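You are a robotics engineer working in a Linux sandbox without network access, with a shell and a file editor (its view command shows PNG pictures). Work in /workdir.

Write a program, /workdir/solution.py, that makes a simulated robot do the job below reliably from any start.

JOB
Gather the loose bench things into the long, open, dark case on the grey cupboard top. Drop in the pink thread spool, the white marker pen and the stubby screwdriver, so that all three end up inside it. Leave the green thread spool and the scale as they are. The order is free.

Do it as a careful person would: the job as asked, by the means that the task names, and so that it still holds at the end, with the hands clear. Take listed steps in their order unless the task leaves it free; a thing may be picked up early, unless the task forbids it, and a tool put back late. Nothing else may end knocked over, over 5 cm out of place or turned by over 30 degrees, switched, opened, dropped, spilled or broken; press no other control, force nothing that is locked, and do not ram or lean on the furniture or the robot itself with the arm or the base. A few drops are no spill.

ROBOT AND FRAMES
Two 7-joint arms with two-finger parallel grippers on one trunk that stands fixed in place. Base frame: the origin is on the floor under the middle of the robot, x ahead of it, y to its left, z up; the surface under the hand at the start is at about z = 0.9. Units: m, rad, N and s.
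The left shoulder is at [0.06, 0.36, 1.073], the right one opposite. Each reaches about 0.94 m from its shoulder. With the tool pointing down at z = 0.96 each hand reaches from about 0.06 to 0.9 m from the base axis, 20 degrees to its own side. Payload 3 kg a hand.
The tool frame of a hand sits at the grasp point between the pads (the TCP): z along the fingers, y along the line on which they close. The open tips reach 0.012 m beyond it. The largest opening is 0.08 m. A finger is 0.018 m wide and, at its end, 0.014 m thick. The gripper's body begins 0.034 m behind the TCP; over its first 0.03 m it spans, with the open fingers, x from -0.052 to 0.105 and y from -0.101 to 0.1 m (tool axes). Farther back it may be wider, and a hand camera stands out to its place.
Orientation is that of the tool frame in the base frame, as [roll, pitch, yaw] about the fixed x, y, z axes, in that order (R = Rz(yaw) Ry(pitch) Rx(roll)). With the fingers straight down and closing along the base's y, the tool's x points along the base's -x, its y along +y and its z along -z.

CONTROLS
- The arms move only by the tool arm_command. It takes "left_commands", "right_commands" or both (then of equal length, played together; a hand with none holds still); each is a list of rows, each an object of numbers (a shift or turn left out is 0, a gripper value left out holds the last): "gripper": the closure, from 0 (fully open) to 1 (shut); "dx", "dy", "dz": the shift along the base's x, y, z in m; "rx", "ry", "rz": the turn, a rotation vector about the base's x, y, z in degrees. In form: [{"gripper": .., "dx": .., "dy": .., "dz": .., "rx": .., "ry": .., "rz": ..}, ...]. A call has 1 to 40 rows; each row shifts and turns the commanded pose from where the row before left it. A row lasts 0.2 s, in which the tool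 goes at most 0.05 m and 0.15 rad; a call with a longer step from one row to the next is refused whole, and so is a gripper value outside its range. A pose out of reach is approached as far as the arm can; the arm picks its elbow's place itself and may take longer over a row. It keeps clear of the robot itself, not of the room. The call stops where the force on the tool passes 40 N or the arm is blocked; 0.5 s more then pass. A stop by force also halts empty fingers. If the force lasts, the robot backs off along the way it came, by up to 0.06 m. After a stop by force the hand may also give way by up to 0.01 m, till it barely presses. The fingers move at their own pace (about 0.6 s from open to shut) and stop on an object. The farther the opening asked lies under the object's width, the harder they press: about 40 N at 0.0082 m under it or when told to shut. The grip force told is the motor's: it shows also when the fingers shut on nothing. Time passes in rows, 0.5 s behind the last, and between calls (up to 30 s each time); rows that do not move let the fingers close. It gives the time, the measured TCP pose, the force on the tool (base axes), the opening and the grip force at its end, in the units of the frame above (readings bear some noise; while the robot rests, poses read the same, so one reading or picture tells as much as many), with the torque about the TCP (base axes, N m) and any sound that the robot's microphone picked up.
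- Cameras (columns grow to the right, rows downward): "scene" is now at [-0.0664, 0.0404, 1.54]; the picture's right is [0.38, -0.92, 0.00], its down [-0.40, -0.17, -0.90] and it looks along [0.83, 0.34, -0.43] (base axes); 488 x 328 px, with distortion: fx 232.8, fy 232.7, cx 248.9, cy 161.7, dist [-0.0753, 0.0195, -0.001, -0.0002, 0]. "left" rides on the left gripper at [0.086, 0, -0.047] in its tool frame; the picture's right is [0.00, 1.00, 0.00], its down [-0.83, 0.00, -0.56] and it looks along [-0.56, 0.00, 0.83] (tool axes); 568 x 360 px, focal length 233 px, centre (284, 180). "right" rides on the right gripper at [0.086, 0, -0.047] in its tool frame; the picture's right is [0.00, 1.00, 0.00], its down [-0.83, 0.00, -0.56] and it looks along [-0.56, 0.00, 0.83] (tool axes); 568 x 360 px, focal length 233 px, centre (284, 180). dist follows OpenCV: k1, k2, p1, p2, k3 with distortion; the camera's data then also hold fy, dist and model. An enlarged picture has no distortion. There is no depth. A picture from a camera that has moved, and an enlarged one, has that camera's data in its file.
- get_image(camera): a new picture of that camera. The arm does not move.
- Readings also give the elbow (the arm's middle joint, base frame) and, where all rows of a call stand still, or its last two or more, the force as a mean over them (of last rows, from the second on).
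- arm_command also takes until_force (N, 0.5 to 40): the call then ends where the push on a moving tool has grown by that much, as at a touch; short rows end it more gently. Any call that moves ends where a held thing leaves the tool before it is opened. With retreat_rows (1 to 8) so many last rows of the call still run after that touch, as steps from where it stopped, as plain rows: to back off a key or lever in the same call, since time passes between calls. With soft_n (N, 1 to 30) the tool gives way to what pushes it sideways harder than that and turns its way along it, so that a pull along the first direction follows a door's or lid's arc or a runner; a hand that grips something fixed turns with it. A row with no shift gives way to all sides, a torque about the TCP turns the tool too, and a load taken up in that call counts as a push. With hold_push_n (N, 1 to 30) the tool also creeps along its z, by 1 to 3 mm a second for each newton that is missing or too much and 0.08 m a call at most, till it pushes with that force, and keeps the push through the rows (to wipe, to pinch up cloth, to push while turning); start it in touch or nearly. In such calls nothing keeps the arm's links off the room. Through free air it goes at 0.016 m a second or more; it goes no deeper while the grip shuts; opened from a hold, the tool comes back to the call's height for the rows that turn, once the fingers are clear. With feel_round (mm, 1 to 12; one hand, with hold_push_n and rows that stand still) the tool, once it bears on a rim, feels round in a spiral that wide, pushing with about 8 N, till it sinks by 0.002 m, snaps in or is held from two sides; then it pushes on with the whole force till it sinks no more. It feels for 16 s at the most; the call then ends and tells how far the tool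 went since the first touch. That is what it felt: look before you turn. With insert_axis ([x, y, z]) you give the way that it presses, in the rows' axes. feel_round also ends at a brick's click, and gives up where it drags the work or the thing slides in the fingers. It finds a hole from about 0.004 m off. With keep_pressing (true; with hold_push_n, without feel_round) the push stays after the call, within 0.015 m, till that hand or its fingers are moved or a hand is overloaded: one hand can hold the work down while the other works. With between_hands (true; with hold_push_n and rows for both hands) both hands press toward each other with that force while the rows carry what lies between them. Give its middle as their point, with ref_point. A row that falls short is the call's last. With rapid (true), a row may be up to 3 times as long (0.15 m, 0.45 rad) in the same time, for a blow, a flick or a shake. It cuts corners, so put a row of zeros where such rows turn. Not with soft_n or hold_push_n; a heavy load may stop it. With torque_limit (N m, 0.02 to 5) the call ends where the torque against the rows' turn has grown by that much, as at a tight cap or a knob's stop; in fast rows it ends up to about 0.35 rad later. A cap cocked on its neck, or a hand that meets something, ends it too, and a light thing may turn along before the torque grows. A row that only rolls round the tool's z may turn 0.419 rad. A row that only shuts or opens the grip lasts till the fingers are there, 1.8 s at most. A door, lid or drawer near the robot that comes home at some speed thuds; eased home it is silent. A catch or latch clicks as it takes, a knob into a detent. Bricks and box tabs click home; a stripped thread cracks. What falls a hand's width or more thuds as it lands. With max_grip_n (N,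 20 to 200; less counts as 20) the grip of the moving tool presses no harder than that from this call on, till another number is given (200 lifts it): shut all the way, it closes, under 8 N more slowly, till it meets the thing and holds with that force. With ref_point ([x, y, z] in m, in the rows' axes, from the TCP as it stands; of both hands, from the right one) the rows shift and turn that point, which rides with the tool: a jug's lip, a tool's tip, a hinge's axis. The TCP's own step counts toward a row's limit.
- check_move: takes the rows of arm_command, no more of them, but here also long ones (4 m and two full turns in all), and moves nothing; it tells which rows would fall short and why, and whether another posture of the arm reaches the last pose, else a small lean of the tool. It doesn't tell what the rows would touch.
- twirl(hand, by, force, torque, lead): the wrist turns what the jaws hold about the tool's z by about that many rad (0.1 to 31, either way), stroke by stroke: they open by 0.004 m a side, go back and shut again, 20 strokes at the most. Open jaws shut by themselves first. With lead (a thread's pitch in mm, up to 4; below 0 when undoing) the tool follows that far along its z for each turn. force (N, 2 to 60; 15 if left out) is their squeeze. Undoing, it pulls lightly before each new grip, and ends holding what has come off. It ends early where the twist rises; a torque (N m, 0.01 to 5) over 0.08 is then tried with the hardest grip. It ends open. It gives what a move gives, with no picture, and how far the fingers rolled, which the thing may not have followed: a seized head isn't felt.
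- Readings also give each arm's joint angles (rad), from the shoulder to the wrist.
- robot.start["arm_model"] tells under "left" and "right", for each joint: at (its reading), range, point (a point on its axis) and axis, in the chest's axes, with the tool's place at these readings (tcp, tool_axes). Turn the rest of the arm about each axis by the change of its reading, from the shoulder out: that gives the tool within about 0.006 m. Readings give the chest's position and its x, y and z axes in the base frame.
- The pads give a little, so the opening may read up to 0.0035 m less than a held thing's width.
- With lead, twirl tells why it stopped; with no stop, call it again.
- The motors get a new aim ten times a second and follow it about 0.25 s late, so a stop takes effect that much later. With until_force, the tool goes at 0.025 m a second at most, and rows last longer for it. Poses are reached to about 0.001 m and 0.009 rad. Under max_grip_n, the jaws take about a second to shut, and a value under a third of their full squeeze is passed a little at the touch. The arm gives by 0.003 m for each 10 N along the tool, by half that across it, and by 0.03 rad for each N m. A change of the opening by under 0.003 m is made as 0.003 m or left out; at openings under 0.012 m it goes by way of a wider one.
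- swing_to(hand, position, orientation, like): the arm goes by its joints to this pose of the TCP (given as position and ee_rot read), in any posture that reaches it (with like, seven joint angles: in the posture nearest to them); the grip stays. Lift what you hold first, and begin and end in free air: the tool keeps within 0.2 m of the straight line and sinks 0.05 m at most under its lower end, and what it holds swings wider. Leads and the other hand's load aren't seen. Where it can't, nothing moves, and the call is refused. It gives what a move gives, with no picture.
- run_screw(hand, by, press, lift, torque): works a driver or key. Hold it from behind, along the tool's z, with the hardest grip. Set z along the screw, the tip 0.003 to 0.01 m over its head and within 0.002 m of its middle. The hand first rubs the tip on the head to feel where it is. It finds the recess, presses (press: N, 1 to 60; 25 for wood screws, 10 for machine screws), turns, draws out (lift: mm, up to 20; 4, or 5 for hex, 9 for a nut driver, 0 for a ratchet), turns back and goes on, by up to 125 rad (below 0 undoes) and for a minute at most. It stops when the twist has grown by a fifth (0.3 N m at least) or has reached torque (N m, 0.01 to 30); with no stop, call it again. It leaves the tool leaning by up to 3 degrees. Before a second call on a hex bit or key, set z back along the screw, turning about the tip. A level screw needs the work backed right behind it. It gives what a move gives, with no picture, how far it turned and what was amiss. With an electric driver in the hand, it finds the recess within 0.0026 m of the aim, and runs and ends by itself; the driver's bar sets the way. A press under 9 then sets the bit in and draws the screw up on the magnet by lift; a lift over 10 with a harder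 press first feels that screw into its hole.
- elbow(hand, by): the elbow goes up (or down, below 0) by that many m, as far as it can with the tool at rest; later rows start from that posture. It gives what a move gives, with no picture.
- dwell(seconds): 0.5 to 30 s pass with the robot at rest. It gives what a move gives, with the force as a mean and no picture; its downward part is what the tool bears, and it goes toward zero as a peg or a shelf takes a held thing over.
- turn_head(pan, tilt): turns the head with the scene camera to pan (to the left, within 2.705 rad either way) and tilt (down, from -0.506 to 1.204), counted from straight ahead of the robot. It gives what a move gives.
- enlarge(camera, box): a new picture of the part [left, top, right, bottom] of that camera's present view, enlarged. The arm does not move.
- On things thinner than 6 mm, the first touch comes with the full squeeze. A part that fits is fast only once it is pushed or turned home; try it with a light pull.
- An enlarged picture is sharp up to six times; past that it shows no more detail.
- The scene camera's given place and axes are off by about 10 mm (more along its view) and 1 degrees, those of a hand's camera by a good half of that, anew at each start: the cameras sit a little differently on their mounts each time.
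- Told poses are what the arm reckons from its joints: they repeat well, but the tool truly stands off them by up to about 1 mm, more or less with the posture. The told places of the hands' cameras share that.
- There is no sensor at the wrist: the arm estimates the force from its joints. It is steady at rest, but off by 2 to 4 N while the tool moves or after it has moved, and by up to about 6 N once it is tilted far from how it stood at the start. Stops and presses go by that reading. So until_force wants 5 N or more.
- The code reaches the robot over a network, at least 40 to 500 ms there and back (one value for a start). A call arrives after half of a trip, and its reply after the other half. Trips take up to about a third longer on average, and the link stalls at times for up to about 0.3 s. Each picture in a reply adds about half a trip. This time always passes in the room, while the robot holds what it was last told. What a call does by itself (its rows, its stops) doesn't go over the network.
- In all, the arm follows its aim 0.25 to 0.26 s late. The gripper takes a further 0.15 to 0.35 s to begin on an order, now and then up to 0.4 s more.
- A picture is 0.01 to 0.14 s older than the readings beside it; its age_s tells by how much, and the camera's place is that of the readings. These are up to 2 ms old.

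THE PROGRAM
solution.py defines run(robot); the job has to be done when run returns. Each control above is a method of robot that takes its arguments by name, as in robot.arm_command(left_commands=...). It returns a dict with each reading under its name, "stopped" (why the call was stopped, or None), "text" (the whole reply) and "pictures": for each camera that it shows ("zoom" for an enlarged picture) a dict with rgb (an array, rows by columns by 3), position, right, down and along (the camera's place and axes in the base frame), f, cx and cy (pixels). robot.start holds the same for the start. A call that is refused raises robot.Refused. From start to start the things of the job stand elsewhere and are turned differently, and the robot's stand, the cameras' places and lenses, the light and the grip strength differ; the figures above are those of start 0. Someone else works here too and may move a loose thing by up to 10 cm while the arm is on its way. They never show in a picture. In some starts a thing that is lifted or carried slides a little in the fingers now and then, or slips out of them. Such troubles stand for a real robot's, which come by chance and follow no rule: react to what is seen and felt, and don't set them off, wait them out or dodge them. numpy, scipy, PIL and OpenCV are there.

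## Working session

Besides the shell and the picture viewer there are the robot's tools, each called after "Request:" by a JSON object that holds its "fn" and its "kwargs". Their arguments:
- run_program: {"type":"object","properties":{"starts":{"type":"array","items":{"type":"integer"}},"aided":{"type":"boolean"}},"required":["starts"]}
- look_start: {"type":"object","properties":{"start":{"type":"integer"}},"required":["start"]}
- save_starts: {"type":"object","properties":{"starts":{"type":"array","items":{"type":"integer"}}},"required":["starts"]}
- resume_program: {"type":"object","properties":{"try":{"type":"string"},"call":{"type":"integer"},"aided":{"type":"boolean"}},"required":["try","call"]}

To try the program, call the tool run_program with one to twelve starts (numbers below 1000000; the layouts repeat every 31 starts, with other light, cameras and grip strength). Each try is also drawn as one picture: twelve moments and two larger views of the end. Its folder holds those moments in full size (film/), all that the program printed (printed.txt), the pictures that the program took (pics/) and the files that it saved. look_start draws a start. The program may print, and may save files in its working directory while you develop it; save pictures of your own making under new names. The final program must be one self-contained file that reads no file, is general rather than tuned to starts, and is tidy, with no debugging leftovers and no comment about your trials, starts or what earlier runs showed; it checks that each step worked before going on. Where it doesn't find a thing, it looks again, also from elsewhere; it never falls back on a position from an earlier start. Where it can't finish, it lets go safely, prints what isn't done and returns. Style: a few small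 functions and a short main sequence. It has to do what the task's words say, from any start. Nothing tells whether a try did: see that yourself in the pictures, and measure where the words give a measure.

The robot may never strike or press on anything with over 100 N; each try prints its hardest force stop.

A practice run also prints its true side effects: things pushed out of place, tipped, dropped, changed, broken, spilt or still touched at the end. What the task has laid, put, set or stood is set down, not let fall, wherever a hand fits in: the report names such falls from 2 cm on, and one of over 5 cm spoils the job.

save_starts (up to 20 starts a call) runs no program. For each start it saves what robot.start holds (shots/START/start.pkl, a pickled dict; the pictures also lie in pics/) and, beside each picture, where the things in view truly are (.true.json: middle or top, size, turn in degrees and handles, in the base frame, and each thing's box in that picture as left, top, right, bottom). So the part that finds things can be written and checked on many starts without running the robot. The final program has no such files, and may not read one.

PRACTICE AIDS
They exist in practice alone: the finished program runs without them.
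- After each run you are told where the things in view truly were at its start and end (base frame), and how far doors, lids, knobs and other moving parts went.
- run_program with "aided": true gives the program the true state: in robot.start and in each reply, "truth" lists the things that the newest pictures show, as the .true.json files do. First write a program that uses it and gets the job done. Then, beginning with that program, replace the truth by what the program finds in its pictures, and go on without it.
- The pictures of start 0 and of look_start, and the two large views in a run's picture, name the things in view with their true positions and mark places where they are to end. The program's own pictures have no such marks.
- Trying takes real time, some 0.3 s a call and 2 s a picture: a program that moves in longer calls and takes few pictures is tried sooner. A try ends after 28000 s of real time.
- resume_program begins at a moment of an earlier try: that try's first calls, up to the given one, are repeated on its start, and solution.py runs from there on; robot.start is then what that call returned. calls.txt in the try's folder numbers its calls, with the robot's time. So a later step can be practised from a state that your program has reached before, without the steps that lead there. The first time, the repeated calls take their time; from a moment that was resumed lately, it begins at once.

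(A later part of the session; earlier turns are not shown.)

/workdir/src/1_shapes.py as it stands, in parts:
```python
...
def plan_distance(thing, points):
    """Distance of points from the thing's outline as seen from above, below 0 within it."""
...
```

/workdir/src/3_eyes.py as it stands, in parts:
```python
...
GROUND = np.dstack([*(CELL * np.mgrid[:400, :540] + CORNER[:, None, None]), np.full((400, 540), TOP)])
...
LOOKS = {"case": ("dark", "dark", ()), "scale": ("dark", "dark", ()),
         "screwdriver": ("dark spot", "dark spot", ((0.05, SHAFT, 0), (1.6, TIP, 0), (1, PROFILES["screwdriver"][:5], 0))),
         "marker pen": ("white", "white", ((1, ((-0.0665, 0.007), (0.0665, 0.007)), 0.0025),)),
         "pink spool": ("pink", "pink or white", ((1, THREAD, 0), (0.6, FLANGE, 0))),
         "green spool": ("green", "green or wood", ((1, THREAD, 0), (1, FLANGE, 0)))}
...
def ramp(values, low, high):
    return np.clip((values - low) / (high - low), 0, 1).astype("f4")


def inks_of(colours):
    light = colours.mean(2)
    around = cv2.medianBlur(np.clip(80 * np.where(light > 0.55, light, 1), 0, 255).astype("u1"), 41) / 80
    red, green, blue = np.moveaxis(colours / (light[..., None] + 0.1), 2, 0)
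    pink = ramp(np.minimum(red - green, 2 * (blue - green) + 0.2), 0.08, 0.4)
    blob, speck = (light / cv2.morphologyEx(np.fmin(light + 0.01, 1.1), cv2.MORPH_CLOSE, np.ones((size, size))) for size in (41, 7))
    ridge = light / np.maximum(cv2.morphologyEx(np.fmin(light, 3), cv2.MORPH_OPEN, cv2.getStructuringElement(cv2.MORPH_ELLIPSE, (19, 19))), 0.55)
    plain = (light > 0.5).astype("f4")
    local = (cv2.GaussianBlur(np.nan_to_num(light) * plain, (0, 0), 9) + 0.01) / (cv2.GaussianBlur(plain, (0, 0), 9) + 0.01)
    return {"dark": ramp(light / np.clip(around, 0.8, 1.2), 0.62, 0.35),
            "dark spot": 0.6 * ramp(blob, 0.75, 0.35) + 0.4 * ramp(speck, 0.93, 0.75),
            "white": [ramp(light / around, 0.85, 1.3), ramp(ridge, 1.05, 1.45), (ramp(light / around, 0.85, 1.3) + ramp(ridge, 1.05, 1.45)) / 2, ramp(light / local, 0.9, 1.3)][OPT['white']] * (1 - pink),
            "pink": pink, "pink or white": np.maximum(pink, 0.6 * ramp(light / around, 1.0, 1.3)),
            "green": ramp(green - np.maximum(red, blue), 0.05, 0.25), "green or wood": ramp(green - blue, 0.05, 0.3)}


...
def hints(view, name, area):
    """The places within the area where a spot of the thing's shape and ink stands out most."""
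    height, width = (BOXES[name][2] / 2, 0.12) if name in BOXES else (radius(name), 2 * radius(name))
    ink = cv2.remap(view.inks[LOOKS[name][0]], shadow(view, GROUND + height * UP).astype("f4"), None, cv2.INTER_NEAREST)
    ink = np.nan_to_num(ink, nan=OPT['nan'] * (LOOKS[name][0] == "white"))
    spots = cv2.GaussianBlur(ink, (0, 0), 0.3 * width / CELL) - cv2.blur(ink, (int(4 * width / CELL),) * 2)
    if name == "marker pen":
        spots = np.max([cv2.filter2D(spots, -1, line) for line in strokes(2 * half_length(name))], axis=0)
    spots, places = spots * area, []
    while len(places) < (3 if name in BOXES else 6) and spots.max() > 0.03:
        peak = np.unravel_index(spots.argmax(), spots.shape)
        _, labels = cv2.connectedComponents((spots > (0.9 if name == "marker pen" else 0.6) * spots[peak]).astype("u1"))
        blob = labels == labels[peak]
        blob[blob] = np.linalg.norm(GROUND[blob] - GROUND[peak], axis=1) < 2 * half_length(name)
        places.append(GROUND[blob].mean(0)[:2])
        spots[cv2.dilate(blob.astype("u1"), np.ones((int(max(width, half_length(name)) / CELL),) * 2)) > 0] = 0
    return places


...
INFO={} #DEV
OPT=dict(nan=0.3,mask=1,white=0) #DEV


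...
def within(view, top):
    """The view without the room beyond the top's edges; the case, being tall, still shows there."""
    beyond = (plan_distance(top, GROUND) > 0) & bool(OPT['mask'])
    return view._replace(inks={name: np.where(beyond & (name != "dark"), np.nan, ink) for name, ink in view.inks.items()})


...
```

```bash
cd /workdir && cat src/2_arm.py src/4_plan.py
```

```text
# ---------------------------------------------------------------- the arms

SIDE = {"left": 1, "right": -1}
DOWN = np.diag([-1.0, 1.0, -1.0])           # the tool's axes with the fingers straight down
OPEN = 0.08
STRETCH = 0.712                             # shoulder to wrist, with the elbow nearly straight
ROLL_RANGE = (-3.4, 1.85)                   # of the last joint, short of its stops
UPRIGHT = [0.05, -0.4, 0.0, 1.75, 0.0, 1.5, -0.3]   # joint angles of the home posture
CAMERA = np.array([0.086, 0.0, -0.047])     # the hand camera's place and view in the tool frame
SIGHT = np.array([-0.56, 0.0, 0.83])
ROOM = np.array([[0.25, -0.48], [1.07, 0.48]])   # the hands keep within this, off walls and shelf
HAND_BOXES = (((-0.026, 0.026), (-0.102, 0.102), (-0.11, -0.034)),     # body
              ((-0.052, -0.026), (-0.018, 0.018), (-0.08, -0.04)),     # box on its back
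              ((0.026, 0.108), (-0.015, 0.015), (-0.095, -0.038)),     # camera
              ((-0.06, 0.06), (-0.09, 0.09), (-0.16, -0.11)))          # wrist

# A pose is six numbers: the TCP, the tilt (a level rotation vector) and the roll before the tilt.


def axes_of(poses):
    poses = np.asarray(poses, float)
    flat = poses.reshape(-1, 6)
    tilt = Rotation.from_rotvec(np.c_[flat[:, 3:5], np.zeros(len(flat))])
    roll = Rotation.from_rotvec(flat[:, 5:] * UP)
    return ((tilt * roll).as_matrix() @ DOWN).reshape(poses.shape[:-1] + (3, 3))


def lean(angle, azimuth):
    """The tilt that leans the fingers by this angle toward this azimuth."""
    return angle * np.array([np.sin(azimuth), -np.cos(azimuth)])


def placed(points, poses):
    """Points of the tool frame in the base frame, for each pose."""
    return points @ np.swapaxes(axes_of(poses), -1, -2) + np.asarray(poses)[..., None, :3]


def finger_boxes(opening):
    gap = opening / 2
    return [((-half, half), sorted((side * (gap + inner), side * (gap + outer))), span)
            for side in (1, -1)
            for half, inner, outer, span in ((0.009, 0.0, 0.014, (-0.012, 0.012)),
                                             (0.0105, 0.008, 0.026, (-0.034, -0.012)))]


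def box_points(box, step):
    grid = np.stack(np.meshgrid(*[np.linspace(a, b, int((b - a) / step) + 2) for a, b in box]), -1)
    outer = np.ones(grid.shape[:3], bool)
    outer[1:-1, 1:-1, 1:-1] = False
    return grid[outer]


@lru_cache(None)
def hand_points(opening):
    return np.concatenate([box_points(box, 0.012) for box in finger_boxes(opening)] +
                          [box_points(box, 0.03 if box[2][1] < -0.1 else 0.016) for box in HAND_BOXES])


def shoulder(hand):
    return np.array([0.06, 0.36 * SIDE[hand], 1.073])


def bearing(hand, places):
    offset = places[..., :2] - shoulder(hand)[:2]
    return np.arctan2(offset[..., 1], offset[..., 0])


def wrist_of(hand, places, axes):
    """The wrist's centre and the last joint's angle, with the elbow above the arm's line."""
    along = axes[..., 2]
    forearm = unit(places - 0.207 * along - shoulder(hand)) - 0.2 * UP
    out = unit(forearm - (forearm * along).sum(-1, keepdims=True) * along)
    roll = SIDE[hand] * np.arctan2(-(out * axes[..., 1]).sum(-1), -(out * axes[..., 0]).sum(-1))
    middle = np.mean(ROLL_RANGE)
    return places - 0.207 * along - 0.088 * out, (roll - middle + np.pi) % (2 * np.pi) - np.pi + middle


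def strain(hand, places, axes, rise):
    """How awkward poses are for the arm, also when raised by rise; infinite where out of reach."""
    wrist, roll = wrist_of(hand, places, axes)
    stretch = np.maximum(*[np.linalg.norm(wrist + lift * UP - shoulder(hand), axis=-1) for lift in (0, rise)])
    possible = (stretch < STRETCH) & (roll > ROLL_RANGE[0]) & (roll < ROLL_RANGE[1]) & (wrist[..., 2] > TOP + 0.12)
    return np.where(possible, short(STRETCH - stretch, 0.02, 0.02) + 0.05 * np.abs(roll), np.inf)


def short(value, wanted, scale):
    """A cost that grows as the value falls short of what is wanted."""
    return (np.maximum(wanted - value, 0) / scale) ** 2


def unwound(hand, pose):
    """The pose with its roll counted the way round that the last joint allows."""
    roll = bearing(hand, pose) + SIDE[hand] * wrist_of(hand, pose[:3], axes_of(pose))[1]
    return np.r_[pose[:5], pose[5] + 2 * np.pi * np.round((roll - pose[5]) / (2 * np.pi))]


def raised(pose, by):
    return pose + np.r_[0, 0, by, 0, 0, 0]


def drawn_in(hand, pose):
    """The pose, drawn toward the shoulder as far as the arm's reach demands."""
    pose = pose.copy()
    offset = wrist_of(hand, pose[:3], axes_of(pose))[0] - shoulder(hand)
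    excess = np.hypot(*offset[:2]) - np.sqrt(STRETCH ** 2 - offset[2] ** 2)
    pose[:2] -= max(excess, 0) * unit(offset[:2])
    return pose


def home(hand, tilt=0.2):
    """The pose of rest, whose camera overlooks the whole top."""
    heading = -0.3 * SIDE[hand]
    return np.array([0.48, 0.34 * SIDE[hand], 1.36, *lean(tilt, heading), heading])


def overlook(hand, place):
    """A pose whose camera looks straight down on the place."""
    heading = bearing(hand, place)
    pose = np.r_[0, 0, 0, lean(0.5, heading), heading + np.pi]
    pose[:3] = np.r_[place[:2], TOP + 0.33] - axes_of(pose) @ CAMERA
    return unwound(hand, pose)


def between(start, goal, shift=0.03, turn=0.11):
    """Evenly spaced poses after start up to goal, each a row apart."""
    change = goal - start
    count = max(np.linalg.norm(change[:3]) / shift, (np.hypot(*change[3:5]) + abs(change[5])) / turn, 1)
    return np.linspace(start, goal, int(np.ceil(count)) + 1)[1:]


def least_height(poses, points, things, gap, floor):
    """The lowest TCP height at which the points stay above floor and clear of the things."""
    spots = placed(points, poses)
    need = np.full(spots.shape[:-1], floor)
    for thing in things:
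        need = np.where(plan_distance(thing, spots) < gap, np.maximum(need, top_of(thing) + gap), need)
    return poses[:, 2] + (need - spots[..., 2]).max(-1)


class Blocked(Exception):
    """A move did not get where it was to go."""


class Arm:
    """One arm: its latest readings and its moves."""

    def __init__(self, robot, hand):
        self.robot, self.hand, self.reply, self.mount = robot, hand, robot.start, None

    @property
    def width(self):
        return self.reply[f"{self.hand}_width"]

    @property
    def pose(self):
        place = np.array(self.reply[f"{self.hand}_position"])
        axes = Rotation.from_euler("xyz", self.reply[f"{self.hand}_ee_rot"]).as_matrix()
        normal = np.cross(-UP, axes[:, 2])
        tilt = unit(normal) * np.arctan2(np.linalg.norm(normal), -axes[2, 2])
        level = Rotation.from_rotvec(-tilt).as_matrix() @ axes @ DOWN
        roll = np.arctan2(level[1, 0], level[0, 0])
        near = bearing(self.hand, place) + SIDE[self.hand] * self.reply[f"{self.hand}_joint angles"][6]
        return np.r_[place, tilt[:2], near + (roll - near + np.pi) % (2 * np.pi) - np.pi]

    def picture(self):
        return self.robot.get_image(camera=self.hand)["pictures"][self.hand]

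    def command(self, rows, **options):
        self.reply = self.robot.arm_command(**{f"{self.hand}_commands": rows}, **options)
        return self.reply["stopped"]

    def grip(self, opening):
        self.command([{"gripper": float(np.clip(1 - opening / OPEN, 0, 1))}])

    def follow(self, *stations, **options):
        """Go straight from station to station; tells why the arm stopped on the way, if it did."""
        poses = [self.pose]
        for station in stations:
            poses.extend(between(poses[-1], station))
        axes = axes_of(poses)
        turns = Rotation.from_matrix(axes[1:] @ np.swapaxes(axes[:-1], 1, 2)).as_rotvec(degrees=True)
        steps = np.c_[np.diff(poses, axis=0)[:, :3], turns]
        rows = [dict(zip(("dx", "dy", "dz", "rx", "ry", "rz"), step)) for step in steps.tolist()]
        for first in range(0, len(rows), 40):
            if self.command(rows[first:first + 40], **options):
                return self.reply["stopped"]
        return None

    def go(self, *stations):
        """Follow the stations and make sure of arriving at the last."""
        for attempt in (stations, stations[-1:], stations[-1:]):
            stopped = self.follow(*attempt)
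            error = np.abs(self.pose - stations[-1])
            if stopped or (error[:3].max() < 0.002 and error[3:].max() < 0.02):
                break
        if stopped or error[:3].max() > 0.008 or error[3:].max() > 0.06:
            raise Blocked(f"the {self.hand} arm fell short: {stopped or 'out of reach'}")

    def travel(self, goal, things=(), load=np.zeros((0, 3)), floor=RIM + 0.025):
        """Rise, cross above the floor level and the things, and end at the goal or over it."""
        line = np.vstack([self.pose, between(self.pose, goal, 0.02, 0.1)])
        need = least_height(line, np.vstack([hand_points(OPEN), load]), things, 0.025, floor)
        apart = np.abs(np.arange(len(line))[:, None] - np.arange(len(line)))
        line[:, 2] = np.maximum(line[:, 2], (need - 0.015 * apart).max(1))
        self.go(*[drawn_in(self.hand, pose) for pose in (*between(self.pose, line[0]), *line[1:])])

    def withdraw(self):
        """Rise, swing home with the elbow upright, and open the fingers."""
        rest = home(self.hand)
        if np.abs(self.pose - rest).max() > 0.02:
            self.travel(self.pose, floor=RIM + 0.1)
            orientation = Rotation.from_matrix(axes_of(rest)).as_euler("xyz").tolist()
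            with suppress(self.robot.Refused):
                self.reply = self.robot.swing_to(hand=self.hand, position=rest[:3].tolist(),
                                                 orientation=orientation, like=UPRIGHT)
            if np.abs(self.pose - rest).max() > 0.02:
                self.travel(rest)
        if self.width < OPEN - 0.002:
            self.grip(OPEN)


# ---------------------------------------------------------------- choosing grasps and releases

Grasp = namedtuple("Grasp", "cost hand pose opening")
Release = namedtuple("Release", "cost pose")
Nudge = namedtuple("Nudge", "cost hand pose shift")
Past = namedtuple("Past", "filled failed")  # where loads were let go, and the poses of grasps that came to nothing
DETOUR = 8.0                                # cost of passing a thing to the other hand by way of the top
HOPELESS = 20.0                             # cost of a thing that no grasp reaches
INNER_TOP = ((0.58, -0.3), (0.9, 0.2))      # things are pushed no farther out than this, far from the edges


def tilt_grid(degrees, azimuths):
    """Tilt vectors that lean the fingers by these angles toward these azimuths."""
    return np.array([(0.0, 0.0)] + [lean(np.radians(d), a) for d in degrees for a in azimuths])


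def with_rolls(tilts, count):
    rolls = np.linspace(-np.pi, np.pi, count, endpoint=False)
    return np.array([(0, 0, 0, *tilt, roll) for tilt in tilts for roll in rolls])


def grasp_turns(thing):
    """Poses whose fingers close across the thing's axis, and nearly level."""
    if standing(thing):
        poses = with_rolls(tilt_grid((8, 16, 24, 32, 40, 48), np.radians(np.arange(0, 360, 15))), 36)
        return poses[np.abs(axes_of(poses)[:, 2, 1]) < 0.3]
    leans = np.radians([(a, b) for a in (0, 6, -6, 12, -12, 20, -20, 28, -28, 36, -36)
                        for b in (0, 5, -5, 10, -10, 16, -16)])
    tilts = leans[:, :1] * np.cross(UP, thing.axis)[:2] + leans[:, 1:] * thing.axis[:2]
    axis = Rotation.from_rotvec(-np.c_[tilts, np.zeros(len(tilts))]).apply(thing.axis)
    rolls = np.arctan2(axis[:, 1], axis[:, 0])
    return np.array([(0, 0, 0, *tilt, roll + flip) for tilt, roll in zip(tilts, rolls) for flip in (0, np.pi)])


def in_room(points):
    return ((points[..., :2] > ROOM[0]) & (points[..., :2] < ROOM[1])).all((-1, -2))


def unlikeness(poses, pose):
    """About 1 for poses that are 3 cm or 25 degrees from the pose."""
    return ((poses[:, :3] - pose[:3]) ** 2).sum(1) / 0.03 ** 2 + ((axes_of(poses) - axes_of(pose)) ** 2).sum((1, 2)) / 0.6 ** 2


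def grasps(hand, thing, others, failed=()):
    """The ways in which this hand can come straight down on the thing, the best first."""
    turns = grasp_turns(thing)
    axes = axes_of(turns)
    holds = HOLDS[thing.name] if standing(thing) or thing.name != "pink spool" else (0.0,)
    near = [t for t in others if plan_distance(t, thing.centre) < 0.2] or others
    found = []
    for play in (0.017, 0.010, 0.006):
        opening = round(2 * (radius(thing.name) + play), 4)
        points = hand_points(opening)
        lowest = (axes[:, 2] @ points.T).min(1)
        for hold in holds:
            spot = thing.centre + hold * thing.axis
            back = np.maximum(TOP + 0.002 - spot[2] - lowest, 0) / -axes[:, 2, 2]
            poses = np.c_[spot - back[:, None] * axes[..., 2], turns[:, 3:]]
            cost = (strain(hand, poses[:, :3], axes, 0.06) + (np.hypot(*turns[:, 3:5].T) / 0.6) ** 2
                    + (axes[:, 2, 1] / 0.18) ** 2 + short(-axes[:, 2] @ SIGHT, 0.8, 0.2) + short(-back, -0.005, 0.003)
                    + short(play, 0.017, 0.008) + ((hold - holds[0]) / 0.03) ** 2 + short(SIDE[hand] * spot[1], -0.05, 0.1))
            cost += sum(3 * np.exp(-unlikeness(poses, pose)) for pose in failed)
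            keep = np.isfinite(cost) & (back < 0.0105)
            spots = placed(points, poses[keep])
            gap = clearance(spots, near)
            cost = cost[keep] + short(gap, 0.017, 0.007)
            free = in_room(spots) & (gap > 0.002)
            found += [Grasp(c, hand, pose, opening) for c, pose in zip(cost[free], poses[keep][free])]
    return sorted(found, key=lambda grasp: grasp.cost)


def in_hand(thing, pose):
    """The thing in the tool frame."""
    axes = axes_of(pose)
    return Thing(thing.name, (thing.centre - pose[:3]) @ axes, thing.axis @ axes)


def carried(held, pose):
    """The held thing in the base frame."""
    axes = axes_of(pose)
    return Thing(held.name, pose[:3] + axes @ held.centre, axes @ held.axis)


def release_opening(name):
    return round(2 * radius(name) + 0.02, 4)


def release_height(poses, held, case):
    """The lowest TCP height at which the hand and its load keep clear of the case and its contents."""
    spots = placed(hand_points(release_opening(held.name)), poses)
    distance = plan_distance(case, spots)
    need = np.where(np.abs(distance + WALL / 2) < 0.016, RIM + 0.009, np.where(distance < 0, TOP + 0.045, TOP + 0.055))
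    return poses[:, 2] + (need - spots[..., 2]).max(-1), in_room(spots)


def best_release(hand, held, case, filled):
    """The best pose from which the held thing falls into the case, away from the filled places."""
    frame = box_frame(case)
    inner = np.array(BOXES["case"][:2]) / 2 - WALL
    leans = tilt_grid((10, 20, 28, 35, 42, 49, 56), bearing(hand, case.centre) + np.radians([0, 14, -14, 30, -30, 55, -55]))
    turns = with_rolls(leans, 48)
    axes = axes_of(turns)
    axis = axes @ held.axis @ frame
    places, radii = np.array(PROFILES[held.name]).T
    bulge = np.sqrt(1 - np.minimum(axis ** 2, 1))[..., None] * radii
    high, low = (axis[..., None] * places + bulge).max(-1), (axis[..., None] * places - bulge).min(-1)
    spots = np.array([(a, b) for a in np.linspace(-0.12, 0.12, 21) for b in np.linspace(-0.03, 0.03, 11)])
    margin = np.minimum(inner - spots - high[:, None, :2], inner + spots + low[:, None, :2]).min(-1)
    centres = case.centre * (1, 1, 0) + spots @ frame[:, :2].T + (RIM + 0.02) * UP
    crowding = sum(np.exp(-(np.linalg.norm((centres - other)[:, :2], axis=1) / 0.06) ** 2) for other in filled)
    turn, spot = np.nonzero(margin > 0.012)
    tcp = centres[spot] - (axes @ held.centre)[turn]
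    cost = np.full(margin.shape, np.inf)
    cost[turn, spot] = strain(hand, tcp, axes[turn], 0.05) + short(margin[turn, spot], 0.025, 0.012)
    cost += crowding + (spots[:, 0] / 0.3) ** 2
    spot, cost = cost.argmin(1), cost.min(1)
    keep = np.isfinite(cost)
    if not keep.any():
        return None
    poses = np.c_[centres[spot] - axes @ held.centre, turns[:, 3:]][keep]
    poses[:, 2], inside = release_height(poses, held, case)
    bottom = poses[:, 2] + ((axes @ held.centre)[:, 2] + low[:, 2])[keep]
    poses[:, 2] += np.maximum(TOP + 0.045 - bottom, 0)
    height = poses[:, 2] + (axes @ (held.centre + HOLDS[held.name][0] * held.axis))[keep, 2] - RIM
    steep = (axis[keep, 2] / 0.5) ** 2 * (places[-1] > 0.03)     # a long thing is to land flat
    cost = cost[keep] + 2 + height / 0.03 + (np.hypot(*poses[:, 3:5].T) / 0.8) ** 2 + steep
    cost[~inside | np.isinf(strain(hand, poses[:, :3], axes[keep], 0.0))] = np.inf
    best = cost.argmin()
    return Release(cost[best], unwound(hand, poses[best])) if np.isfinite(cost[best]) else None


def varied(options, thing, count):
    """The best grasps that differ in how the thing would lie in the hand."""
    chosen, seen = [], []
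    for grasp in options[:600]:
        held = in_hand(thing, grasp.pose)
        if all(abs(held.axis @ axis) < 0.97 or np.linalg.norm(held.centre - centre) > 0.015 for _, centre, axis in seen):
            chosen.append(grasp)
            seen.append(held)
        if len(chosen) == count:
            break
    return chosen


def best_grasp(hand, thing, scene, past):
    """The grasp that does best together with its release; without one in reach it costs a detour."""
    best = None
    for grasp in varied(grasps(hand, thing, others_than(thing.name, scene), past.failed), thing, 5):
        if best and grasp.cost + 1.5 > best.cost:
            break
        release = best_release(hand, in_hand(thing, grasp.pose), scene["case"], past.filled)
        cost = grasp.cost + (release.cost if release else DETOUR)
        if not best or cost < best.cost:
            best = grasp._replace(cost=cost, pose=unwound(hand, grasp.pose))
    return best


def free_spot(hand, held, taken_at, others):
    """A pose that sets the held thing down as it was taken, where both hands reach it well."""
    spots = [(x, y, turn) for x in np.linspace(0.6, 0.76, 7) for y in np.linspace(-0.12, 0.16, 11)
             for turn in np.radians([0, 30, -30, 60, -60, 90, -90])]
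    poses = np.array([(x, y, taken_at[2], *turned(taken_at[3:5], turn), taken_at[5] + turn) for x, y, turn in spots])
    room = clearance(placed(skin(held), poses), others)
    gap = clearance(placed(hand_points(OPEN), poses), others)
    cost = (strain(hand, poses[:, :3], axes_of(poses), 0.06) + short(room, 0.08, 0.03) + short(gap, 0.025, 0.008)
            + np.hypot(poses[:, 0] - 0.67, poses[:, 1] + 0.04 * SIDE[hand]) / 0.1 + 0.2 * np.abs(np.array(spots)[:, 2]))
    cost[np.minimum(room, gap) < 0.008] = np.inf
    return unwound(hand, poses[cost.argmin()]) if np.isfinite(cost.min()) else taken_at


def pushes(thing):
    """Ways to push the thing: the point touched, the direction, and the thing's turn for each metre."""
    if standing(thing):
        return [(thing.centre - radius(thing.name) * way, way, 0.0)
                for way in (turned([1, 0, 0], a) for a in np.radians(np.arange(0, 360, 30)))]
    places, radii = zip(*PROFILES[thing.name])
    axis, rests_at, found = unit(thing.axis * (1, 1, 0)), HOLDS[thing.name][0], []
    for sign in (1, -1):
        found.append((thing.centre - sign * places[-1] * axis, sign * axis, 0.0))
        way = sign * np.cross(UP, axis)
        for place in np.linspace(-0.7, 0.7, 5) * places[-1]:
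            lever = place - rests_at
            found.append((thing.centre + place * axis - np.interp(place, places, radii) * way, way,
                          sign * lever / (lever ** 2 + 0.03 ** 2)))
    return found


def pushed(thing, point, shift, turn):
    """The thing after the point touched has been shifted, and the thing turned about it."""
    return Thing(thing.name, point + shift + turned(thing.centre - point, turn), turned(thing.axis, turn))


def awkwardness(thing, others):
    """The cost of the easiest grasp; less, too, the farther the thing is from the rest and the nearer the robot."""
    easiest = min([HOPELESS] + [grasp.cost for hand in SIDE for grasp in grasps(hand, thing, others)[:1]])
    return easiest + 20 * thing.centre[0] - 40 * sum(min(plan_distance(t, thing.centre), 0.12) for t in others)


def best_stroke(hand, thing, others, point, shift):
    """The best pose from which the shut fingers come down behind the point and push it by shift."""
    way, points = unit(shift), hand_points(0.0)
    poses = with_rolls(tilt_grid((10, 20, 32, 44), np.radians(np.arange(0, 360, 30))), 24)
    axes = axes_of(poses)
    poses[:, :2] = (point - 0.024 * way - 0.008 * axes[..., 2])[:, :2]
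    poses[:, 2] = TOP + 0.003 - (axes[:, 2] @ points.T).min(1)
    shift = shift + 0.012 * way
    cost = np.maximum(*[strain(hand, poses[:, :3] + share * shift, axes, 0.06) for share in (0, 1)])
    keep = np.isfinite(cost) & (poses[:, 2] < TOP + 0.019)
    spots = placed(points, poses[keep])
    gap = np.min([clearance(spots + share * shift, others) for share in (0, 0.5, 1)], axis=0)
    cost = cost[keep] + short(gap, 0.017, 0.006) + (np.hypot(*poses[keep, 3:5].T) / 0.6) ** 2
    cost[(np.minimum(gap, clearance(spots, [thing])) < 0.004) | ~in_room(spots) | ~in_room(spots + shift)] = np.inf
    if np.isfinite(cost).any():
        return Nudge(cost.min(), hand, unwound(hand, poses[keep][cost.argmin()]), np.r_[shift, 0, 0, 0])
    return None


def best_nudge(thing, others, hands=tuple(SIDE)):
    """The best push that gets a hemmed-in thing to where a hand can take it."""
    outcomes, best = [], None
    for (point, way, turn), reach in product(pushes(thing), (0.025, 0.05, 0.075)):
        course = [pushed(thing, point, step * way, step * turn) for step in np.linspace(0, reach, 4)]
        gaps = [clearance(rings(t, PROFILES[t.name] + ((0.0, 0.0),)), others) for t in course]
        outside = [np.abs(np.clip(t.centre[:2], *INNER_TOP) - t.centre[:2]).sum() for t in course]
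        if min(gaps[1:]) > min(gaps[0] - 0.002, 0.012) and outside[-1] < outside[0] + 0.01 and abs(reach * turn) < 1:
            outcomes.append((awkwardness(course[-1], others) + 20 * reach, point, reach * way))
    present = awkwardness(thing, others)
    for cost, point, shift in sorted(outcomes, key=lambda outcome: outcome[0]):
        if cost > present or (best and cost - present > best.cost):
            break
        for stroke in filter(None, (best_stroke(hand, thing, others, point, shift) for hand in hands)):
            if not best or stroke.cost + cost - present < best.cost:
                best = stroke._replace(cost=stroke.cost + cost - present)
                best_nudge.out=pushed(thing,point,shift,[t for p,w,t in pushes(thing) if np.allclose(p,point) and np.allclose(w,unit(shift))][0]*np.linalg.norm(shift)) #DEV
    return best
```

```bash
cd /workdir && cat src/5_main.py; cat dev/build.sh dev/logger.py dev/vis.py dev/both.sh; ls runs
```

```text
# ---------------------------------------------------------------- the job

ROUNDS = 18                                 # attempts for all three things together
TIGHT = 12.0                                # a grasp that costs more waits for a push
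LOOKOUTS = ((0.62, 0.2), (0.62, -0.25), (0.92, 0.25), (0.92, -0.25))


def holds(arm, name):
    return 0.9 * radius(name) < arm.width < 2 * radius(name) + 0.008


def calibrate(arm):
    """Find how the camera sits on its mount, with the open fingers held up before the wall."""
    for tilt in (0.55, 0.8, 0.35):
        if not arm.mount:
            arm.go(home(arm.hand, tilt))
            arm.mount = mount_error(arm.picture())
    arm.go(home(arm.hand))


def look_down(arms, place):
    """A view from straight above the place, or from as near that as the arm gets."""
    arm = arms["left" if place[1] > -0.05 else "right"]
    with suppress(Blocked):
        arm.travel(overlook(arm.hand, np.array(place)))
    view = look(arm)
    arm.withdraw()
    return view


def survey(arms, thorough):
    """The things outside the case, and the names of those in it; what is missing is looked for from elsewhere."""
    for arm in arms.values():
        arm.withdraw()
        if not arm.mount:
            calibrate(arm)
    views, lookouts = [look(arm) for arm in arms.values()], list(LOOKOUTS)
    while not (case := search(views, "case", WORKTOP, 0.55)):
        if not lookouts:
            return {}, set()
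        views.append(look_down(arms, lookouts.pop(0)))
    views.append(look_down(arms, case.centre))
    packed = contents(views[-1], case)
    scene = find_things(views, packed)
    while lookouts and (thorough or set(NAMES) - set(scene) - packed):
        views.append(look_down(arms, lookouts.pop(0)))
        scene = find_things(views, packed)
    return scene, packed - set(scene)


def approach(arm, name, scene, past, grasp):
    """Hover over the thing until a close look agrees with the grasp; None if it does not come to that."""
    for _ in range(3):
        arm.travel(raised(grasp.pose, 0.1))
        if not refresh(look(arm), scene, name):
            return None
        former, grasp = grasp, best_grasp(arm.hand, scene[name], scene, past)
        if not grasp or grasp.cost > max(TIGHT, former.cost) + 3:
            return None
        if np.linalg.norm((grasp.pose - former.pose)[:3]) < 0.03 and np.abs(grasp.pose - former.pose)[3:].max() < 0.8:
            return grasp
    return None


def pick_up(arm, thing, scene, grasp):
    """Come down on the thing and grip it, checking on the way that it stays where it was."""
    arm.grip(grasp.opening)
    arm.travel(raised(grasp.pose, 0.05), floor=TOP + 0.045)
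    if not in_place(look(arm), thing, scene) or arm.follow(grasp.pose, until_force=9):
        return False
    if not in_place(look(arm), thing, scene):
        return False
    arm.grip(0.0)
    if not holds(arm, thing.name):
        arm.grip(grasp.opening)
        return False
    return True


def carry(arm, held, scene, past):
    """Bring the held thing to just above the pose in which it is to be let go, and tell that pose."""
    release = best_release(arm.hand, held, scene["case"], past.filled)
    if not release:
        raise Blocked(f"the {arm.hand} arm cannot bring the {held.name} to the case")
    arm.travel(raised(release.pose, 0.05), others_than(held.name, scene), skin(held), TOP + 0.05)
    return release.pose


def drop_in(arm, held, scene, past):
    """Carry the held thing over the case, make sure that the case is still there, and let go low in it."""
    pose = carry(arm, held, scene, past)
    if not in_place(look(arm, skin(held)), scene["case"], {}):
        arm.travel(overlook(arm.hand, scene["case"].centre), load=skin(held))
        if not (case := search([look(arm, skin(held))], "case", WORKTOP, 0.55)):
            raise Blocked("the case is not where it was")
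        scene["case"] = case
        pose = carry(arm, held, scene, past)
    arm.go(raised(pose, 0.025))
    if arm.follow(pose, until_force=9) and arm.pose[2] > pose[2] + 0.008:
        raise Blocked(f"the {held.name} met something over the case")
    arm.grip(release_opening(held.name))
    past.filled.append(carried(held, arm.pose).centre)


def set_down(arm, held, scene, taken_at):
    """Put the held thing down on a free spot, or else where it was taken."""
    others = others_than(held.name, scene)
    for spot in (free_spot(arm.hand, held, taken_at, others), taken_at):
        with suppress(Blocked):
            arm.travel(raised(spot, 0.03), others, skin(held), TOP + 0.025)
            arm.follow(spot, until_force=7)
            break
    arm.grip(release_opening(held.name))


def fetch(arm, name, scene, past, planned):
    """Bring one thing into the case, or else back onto the top."""
    grasp = approach(arm, name, scene, past, planned)
    if not grasp or not pick_up(arm, scene[name], scene, grasp):
        past.failed.append((grasp or planned).pose)
        raise Blocked(f"the {name} was not taken")
    held = in_hand(scene[name], arm.pose)
    try:
        drop_in(arm, held, scene, past)
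    finally:
        if holds(arm, name):
            set_down(arm, held, scene, grasp.pose)


def push_free(arms, name, scene):
    """Push a hemmed-in thing into the open, after a close look at it; False if no push helps."""
    nudge = best_nudge(scene[name], others_than(name, scene))
    if not nudge:
        return False
    arm = arms[nudge.hand]
    arm.travel(raised(nudge.pose, 0.12))
    if refresh(look(arm), scene, name) and (nudge := best_nudge(scene[name], others_than(name, scene), [arm.hand])):
        arm.grip(0.0)
        arm.travel(raised(nudge.pose, 0.04), others_than(name, scene), floor=TOP + 0.04)
        if not arm.follow(nudge.pose, until_force=9):
            arm.follow(nudge.pose + nudge.shift, until_force=9)
    return True


def advance(arms, scene, past):
    """Take the next step with one of the things that still lie outside; False if there is none to take."""
    todo = [name for name in WANTED if name in scene and "case" in scene]
    options = [(grasp, name) for name in todo for hand in SIDE if (grasp := best_grasp(hand, scene[name], scene, past))]
    grasp, name = min(options, key=lambda option: option[0].cost + 0.7 * WANTED.index(option[1]), default=(None, None))
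    if (not grasp or grasp.cost > TIGHT) and any(push_free(arms, other, scene) for other in todo):
        return True
    if grasp:
        fetch(arms[grasp.hand], name, scene, past, grasp)
    return bool(grasp)


def run(robot):
    arms = {hand: Arm(robot, hand) for hand in SIDE}
    past, packed, misses = Past([], []), set(), 0
    for attempt in range(ROUNDS + 1):
        try:
            scene, packed = survey(arms, thorough=misses > 1)
            if attempt == ROUNDS or not advance(arms, scene, past):
                break
            misses = 0
        except (Blocked, robot.Refused) as why:
            misses += 1
            print(f"Looking again: {why}.")
    missing = [name for name in WANTED if name not in packed]
    print(f"Not done: not seen in the case: {', '.join(missing)}." if missing else "All three things are in the case.")
cd /workdir; cat src/1_shapes.py src/2_arm.py src/3_eyes.py src/4_plan.py src/5_main.py $1 | grep -v '#DEV' | python3 -c "
import sys,re; s=sys.stdin.read(); s=re.sub(r'\n*(# -{20,})',r'\n\n\n\1',s); print(re.sub(r'\n{4,}','\n\n\n',s).replace('Rotation\n\n\n#','Rotation\n\n#').rstrip())" > solution.py; python3 -c "import solution"; wc -l solution.py
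import pickle,sys
LOG=[]
def _picture(self):
    r=self.robot.get_image(camera=self.hand); f=sys._getframe(1); load=None
    if f.f_code.co_name=='look': load=f.f_locals['load'] or None; f=f.f_back
    LOG.append(dict(hand=self.hand,pic=r['pictures'][self.hand],truth=r.get('truth',[]),load=load,by=f.f_code.co_name.replace('look_down','survey'),scene=dict((n,tuple(t)) for n,t in f.f_locals.get('scene',{}).items()),reply={k:v for k,v in self.reply.items() if k not in('pictures','truth','text')}))
    return r['pictures'][self.hand]
Arm.picture=_picture
_run=run
def run(robot):
    try: _run(robot)
    finally: pickle.dump(LOG,open('log.pkl','wb'))
import sys,time,glob,os; os.environ['OMP_NUM_THREADS']='1'; os.environ['OPENBLAS_NUM_THREADS']='1'; sys.path.insert(0,'/workdir/dev')
from common import *
cv2.setNumThreads(1)
for f in ['1_shapes.py','2_arm.py','3_eyes.py','4_plan.py']: exec(compile(open('/workdir/src/'+f).read(),'/workdir/src/'+f,'exec'))
np.set_printoptions(precision=1,suppress=True,linewidth=200)
TN={'black case of eyelet boxes':'case','kitchen scale':'scale','marker pen':'marker pen','stubby screwdriver':'screwdriver','thread spool':'pink spool'}
class R: pass
def arm_of(l):
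    r=R(); r.start=l['reply']; return Arm(r,l['hand'])
def truths(ls,d=None):
    S={}
    if d: S.update(fixed_of(d))
    for t in sum([l['truth'] for l in ls],[]):
        if t['name'] not in TN: continue
        n=TN[t['name']]; a=np.radians(t['yaw'])
        if n=='pink spool' and t['yaw']==0 and t['centre'][0]>0.8 and t['tilt']<1: n='green spool'
        S[n]=Thing(n,np.array(t['centre']),UP if 'spool' in n and t['tilt']<45 else np.array([np.cos(a),np.sin(a),0]))
    return S
def scene_of_start(s): return truths([dict(truth=[dict(t,tilt=t.get('tilt',0)) for t in truth(s)])])
def load(d):
    L=pickle.load(open(d+'/log.pkl','rb')); M={}
    for h in SIDE:
        if any(l['by']=='calibrate' for l in L): ms=[mount_error(l['pic']) for l in L if l['hand']==h and l['by']=='calibrate']
        else:
            ps=[l['pic'] for l in L if l['hand']==h and arm_of(l).width>0.078 and arm_of(l).pose[2]<1.3]+[l['pic'] for l in L[:2] if l['hand']==h]
            ps.append(dict(json.load(open(f'{d}/pics/000_{h}.json')),rgb=cv2.imread(f'{d}/pics/000_{h}.png')[...,::-1])); ps[-1].update({k:ps[0][k] for k in ('f','cx','cy')})
            ms=[mount_error(p) for p in ps]
        ms=[m for m in ms if m]
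        if ms:
            F=np.array([np.r_[m[0],0.1*m[1]] for m in ms]); D=np.linalg.norm(F[:,None]-F,axis=2)
            M[h]=ms[np.argmin(np.minimum(D,0.002).sum(1)+np.abs(F[:,3]))]
        else: M[h]=None
    return [l for l in L if l['by']!='calibrate'],M
def view(l,M):
    a=arm_of(l); a.mount=M[l['hand']]; a.picture=lambda:l['pic']; ld=l['load']
    return look(a,*([] if ld is None else ld if isinstance(ld,tuple) else [ld]))
def rivals(r):
    if not r: return []
    return [round(float(r[0][0]),2)]+[round(float(s),2) for s,t in r if np.linalg.norm(t.centre-r[0][1].centre)>0.07][:1]
def err(t,u):
    a=np.degrees(np.arctan2(t.axis[1],t.axis[0])-np.arctan2(u.axis[1],u.axis[0])); m=360 if t.name=='screwdriver' else 180
    return np.r_[(t.centre-u.centre)*1000,0 if 'spool' in t.name else (a+m/2)%m-m/2]
def show(v,things=(),inks=('white','dark','pink')):
    a=np.ascontiguousarray(np.clip(np.nan_to_num(v.colours[...,::-1])*130,0,255).astype('u1'))
    b=np.stack([np.nan_to_num(v.inks[k],nan=.5)*255 for k in inks],-1).astype('u1')
    for t in things:
        for _,p in outlines(v,t):
            h=cv2.convexHull(np.round(np.clip(p,-2e4,2e4)*16).astype('i4')); cv2.polylines(a,[h],True,(0,255,255),1,shift=4)
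    return np.hstack([a[::-1,::-1],b[::-1,::-1]])
RUNS=sorted(glob.glob('/workdir/runs/00[7-9]*')+glob.glob('/workdir/runs/0[1-9]*'))
RUNS=[r for r in RUNS if os.path.exists(r+'/log.pkl')]
from functools import lru_cache
@lru_cache(None)
def fixed_of(d):
    L=pickle.load(open(d+'/log.pkl','rb')); return {n:t for n,t in truths(L).items() if n in('scale','green spool')}
def is_home(l): return abs(arm_of(l).pose[2]-1.36)<0.01 and abs(arm_of(l).pose[0]-0.48)<0.01
def surveys(L):
    for i,l in enumerate(L):
        if l['hand']=='right' and is_home(l) and is_home(L[i-1]):
            j=i+1
            while j<len(L) and L[j]['by']=='survey' and not is_home(L[j]): j+=1
            yield list(range(i-1,j))
def truth_at(L,i,d):
    T=truths(L[:i+1],d); return T
def outside(T): return {n:t for n,t in T.items() if n not in WANTED or plan_distance(T['case'],t.centre)>0}
cd /workdir/dev; s=$1; shift; (python3 $s 0 "$@" > /tmp/p1.txt 2>&1 & python3 $s 1 "$@" > /tmp/p2.txt 2>&1; wait); cat /tmp/p1.txt /tmp/p2.txt
003_start0
004_start0
005_start0
005_start1
005_start19
005_start4
006_start11
006_start14
006_start16
006_start17
006_start20
006_start27
006_start7
006_start8
007_start17
007_start27
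007_start4
007_start7
008_start31
008_start32
008_start33
008_start34
008_start36
008_start37
008_start39
008_start40
008_start41
008_start42
008_start43
008_start44
009_start45
009_start46
009_start47
009_start49
010_start50
010_start51
010_start52
010_start53
010_start54
010_start55
010_start56
010_start57
010_start59
010_start60
010_start61
```

```bash
cd /workdir && cp -r src src_v3 && python3 - <<'E'
import re
p='src/3_eyes.py'; s=open(p).read()
s=s.replace('''    ridge = light / np.maximum(cv2.morphologyEx(np.fmin(light, 3), cv2.MORPH_OPEN, cv2.getStructuringElement(cv2.MORPH_ELLIPSE, (19, 19))), 0.55)
    plain = (light > 0.5).astype("f4")
    local = (cv2.GaussianBlur(np.nan_to_num(light) * plain, (0, 0), 9) + 0.01) / (cv2.GaussianBlur(plain, (0, 0), 9) + 0.01)
''','''    disc = cv2.getStructuringElement(cv2.MORPH_ELLIPSE, (19, 19))
    ridge = light / np.maximum(cv2.morphologyEx(np.fmin(light, 3), cv2.MORPH_OPEN, disc), 0.55)
''')
s=re.sub(r'"white": \[ramp.*\n','"white": (ramp(light / around, 0.85, 1.3) + ramp(ridge, 1.05, 1.45)) / 2 * (1 - pink),\n',s)
s=s.replace("""    ink = np.nan_to_num(ink, nan=OPT['nan'] * (LOOKS[name][0] == "white"))""","""    ink = np.nan_to_num(ink, nan=0.15 if name == "marker pen" else 0.0)""")
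s=s.replace("OPT=dict(nan=0.3,mask=1,white=0) #DEV\n","")
s=s.replace("""beyond = (plan_distance(top, GROUND) > 0) & bool(OPT['mask'])""","beyond = plan_distance(top, GROUND) > 0")
open(p,'w').write(s)
E
grep -n OPT src/*.py; cat dev/t_survey.py; echo ------; cat dev/t_close.py; echo -----; cat dev/story.py; echo ----; cat dev/views.py
```

```text
from vis import *
V=[];SC={n:[] for n in NAMES};ER={n:[] for n in NAMES};FP={n:[0] for n in NAMES}
for d in RUNS[int(sys.argv[1])::2]:
  L,M=load(d); gone=set()
  for i,l in enumerate(L):
    if not(l['hand']=='right' and arm_of(l).pose[2]>1.3): continue
    t0=time.time(); vs=[view(k,M) for k in L[i-1:i+1]]; S=find_things(vs); T=truths(L[i-1:i+1],d); bad=0
    T={n:t for n,t in T.items() if n not in WANTED or plan_distance(T['case'],t.centre)>0}
    for n in NAMES:
        e=err(S[n],T[n]) if n in S and n in T else None; r=rivals(INFO[n])
        if n in WANTED and n not in T:
            FP[n].append((r+[0])[0])
            if r and r[0]>0.6: print(d[-11:],i,'FALSE',n,r,(INFO[n][0][1].centre*100)); bad=1
            continue
        SC[n].append((r+[0,0])[:2])
        if e is not None: ER[n].append(e)
        if n not in S or r[0]<0.65 or e is not None and (np.abs(e[:2]).max()>15 or abs(e[2])>6 or abs(e[3])>15): print(d[-11:],i,n,e if n in S else 'MISSING',r); bad=1
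    if bad: V.append(np.hstack([show(v,S.values(),('white','dark spot','pink')) for v in vs]))
print('%.1fs'%(time.time()-t0))
for n in NAMES: print(n,'best min %.2f med %.2f rival max %.2f false max %.2f'%(np.min(SC[n],0)[0],np.median(SC[n],0)[0],np.max(SC[n],0)[1],max(FP[n])),np.median(ER[n],0),np.abs(ER[n]).max(0))
if V: cv2.imwrite(f'/workdir/dev/s{sys.argv[1]}.png',np.vstack(V[:4]))
------
from vis import *
V=[];E=[]
for d in RUNS[int(sys.argv[1])::2]:
    L,M=load(d); S=None
    for i,l in enumerate(L):
        if l['hand']=='right' and arm_of(l).pose[2]>1.3 and L[i+1:] and L[i+1]['by'] in('approach','survey','push_free'): S=find_things([view(k,M) for k in L[i-1:i+1]])
        if l['by'] in('approach',):
            T=truths([l],d); a=arm_of(l); n=min([n for n in WANTED if n in T],key=lambda n:np.linalg.norm((T[n].centre-a.pose[:3])[:2]))
            if n not in S: print(d[-11:],i,n,'not in survey'); S[n]=T[n]
            S0=dict(S); v=view(l,M); ok=refresh(v,S,n); e=err(S[n],T[n]); et=(e[:3])@axes_of(np.r_[0,0,0,0,0,a.pose[5]]); r=rivals(INFO[n]) or [0]
            E.append((WANTED.index(n),*et,e[3],r[0]))
            if not ok or np.abs(e[:2]).max()>3.5 or abs(e[3])>4 or r[0]<0.7: print(d[-11:],i,n,ok,et,e[3].round(1),r,M[l['hand']] is None); V.append(show(v,S.values(),('white','dark spot','pink')))
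            for m in S:
                if m in T and m!=n and m not in WANTED and plan_distance(T[m],T[n].centre)<0.13:
                    P=T[n].centre; g=1000*(plan_distance(S[m],S[n].centre)-plan_distance(T[m],P))
                    if abs(g)>5: print('      ',d[-11:],i,m,'gap err %.0f'%g,err(S0[m],T[m]),err(S[m],T[m]),'%.2f %.2f'%INFO[m][1:])
E=np.array(E); np.set_printoptions(precision=2)
for k in range(3): print(WANTED[k],np.median(E[E[:,0]==k,1:],0),E[E[:,0]==k,1:].std(0),E[E[:,0]==k,-1].min())
while len(V)%2 or not V: V.append(show(v)*0)
cv2.imwrite(f'/workdir/dev/c{sys.argv[1]}.png',np.vstack([np.hstack(V[i:i+2]) for i in range(0,min(len(V),8),2)]))
-----
from vis import *
import sys
for d in sys.argv[1:]:
    d=sorted(glob.glob('/workdir/runs/*'+d))[-1]; L,M=load(d); print(d,[None if m is None else (np.r_[m[0]*1000,np.degrees(m[1])]) for m in M.values()]); last={}
    for i,l in enumerate(L):
        a=arm_of(l); T=truths([l],d); S={n:Thing(*t) for n,t in l.get('scene',{}).items()}; s=''
        for n in T:
            if n in last and displacement(T[n],last[n])>0.003 and not(n in WANTED and (l['by']=='drop_in' or L[i-2]['by']=='drop_in' or L[i-1]['by']=='drop_in' or 'case' in last and plan_distance(last['case'],T[n].centre)<0)): s+=f' MOVED {n} {(T[n].centre-last[n].centre)*1000}'
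            last[n]=T[n]
        if l['by'] in('approach','pick_up','push_free'):
            n=min([n for n in WANTED if n in S],key=lambda n:np.linalg.norm((S[n].centre-a.pose[:3])[:2]))
            if l['by']=='pick_up': ok=in_place(view(l,M),S[n],S); s+=f' {n} {ok} %.2f %.2f %.3f'%INFO['in_place']+(f' err {err(S[n],T[n])}' if n in T else '')
            else: ok=refresh(view(l,M),dict(S),n); s+=f' {n} {ok} {rivals(INFO[n])} tilt %.0f'%np.degrees(np.hypot(*a.pose[3:5]))
        if l['by']=='drop_in': ok=in_place(view(l,M),S['case'],{}); s+=f' {ok} %.2f %.2f %.3f'%INFO['in_place']+' tilt %.0f'%np.degrees(np.hypot(*a.pose[3:5]))+(f' err {err(S["case"],T["case"])}' if 'case' in T else '')
        if s: print('  ',i,l['hand'][0],l['by'],s)
----
from vis import *
d=sorted(glob.glob('/workdir/runs/*'+sys.argv[1]))[-1]; L,M=load(d); idx=[int(a) for a in sys.argv[3:]]; n=[k for k in NAMES if sys.argv[2] in k][0]
vs=[view(L[i],M) for i in idx]; T=truths([L[i] for i in idx],d); S=find_things(vs); print([(round(float(s),2),(t.centre*100).round().tolist()) for s,t in INFO[n][:4]], T.get(n))
V=[]
for i,v in zip(idx,vs):
    for m in NAMES:
        if m==n: break
        if m in S: v=without(v,fit([v],S[m],2e3))
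    if n in T: u=fit([v],T[n]); print(i,L[i]['hand'],L[i]['by'],'at truth %.2f %.2f %.2f'%match(v,u),'score %.2f'%score(v,u),err(u,T[n]),[round(float(np.linalg.norm(h-T[n].centre[:2])),2) for h in hints(v,n,WORKTOP)])
    V.append(show(v,[T[n]] if n in T and 0 else [],(LOOKS[n][1],)*3))
while len(V)%2: V.append(V[0]*0)
im=np.vstack([np.hstack(V[i:i+2]) for i in range(0,len(V),2)]); cv2.imwrite('a.png',cv2.resize(im,None,fx=.8,fy=.8,interpolation=cv2.INTER_AREA))
```

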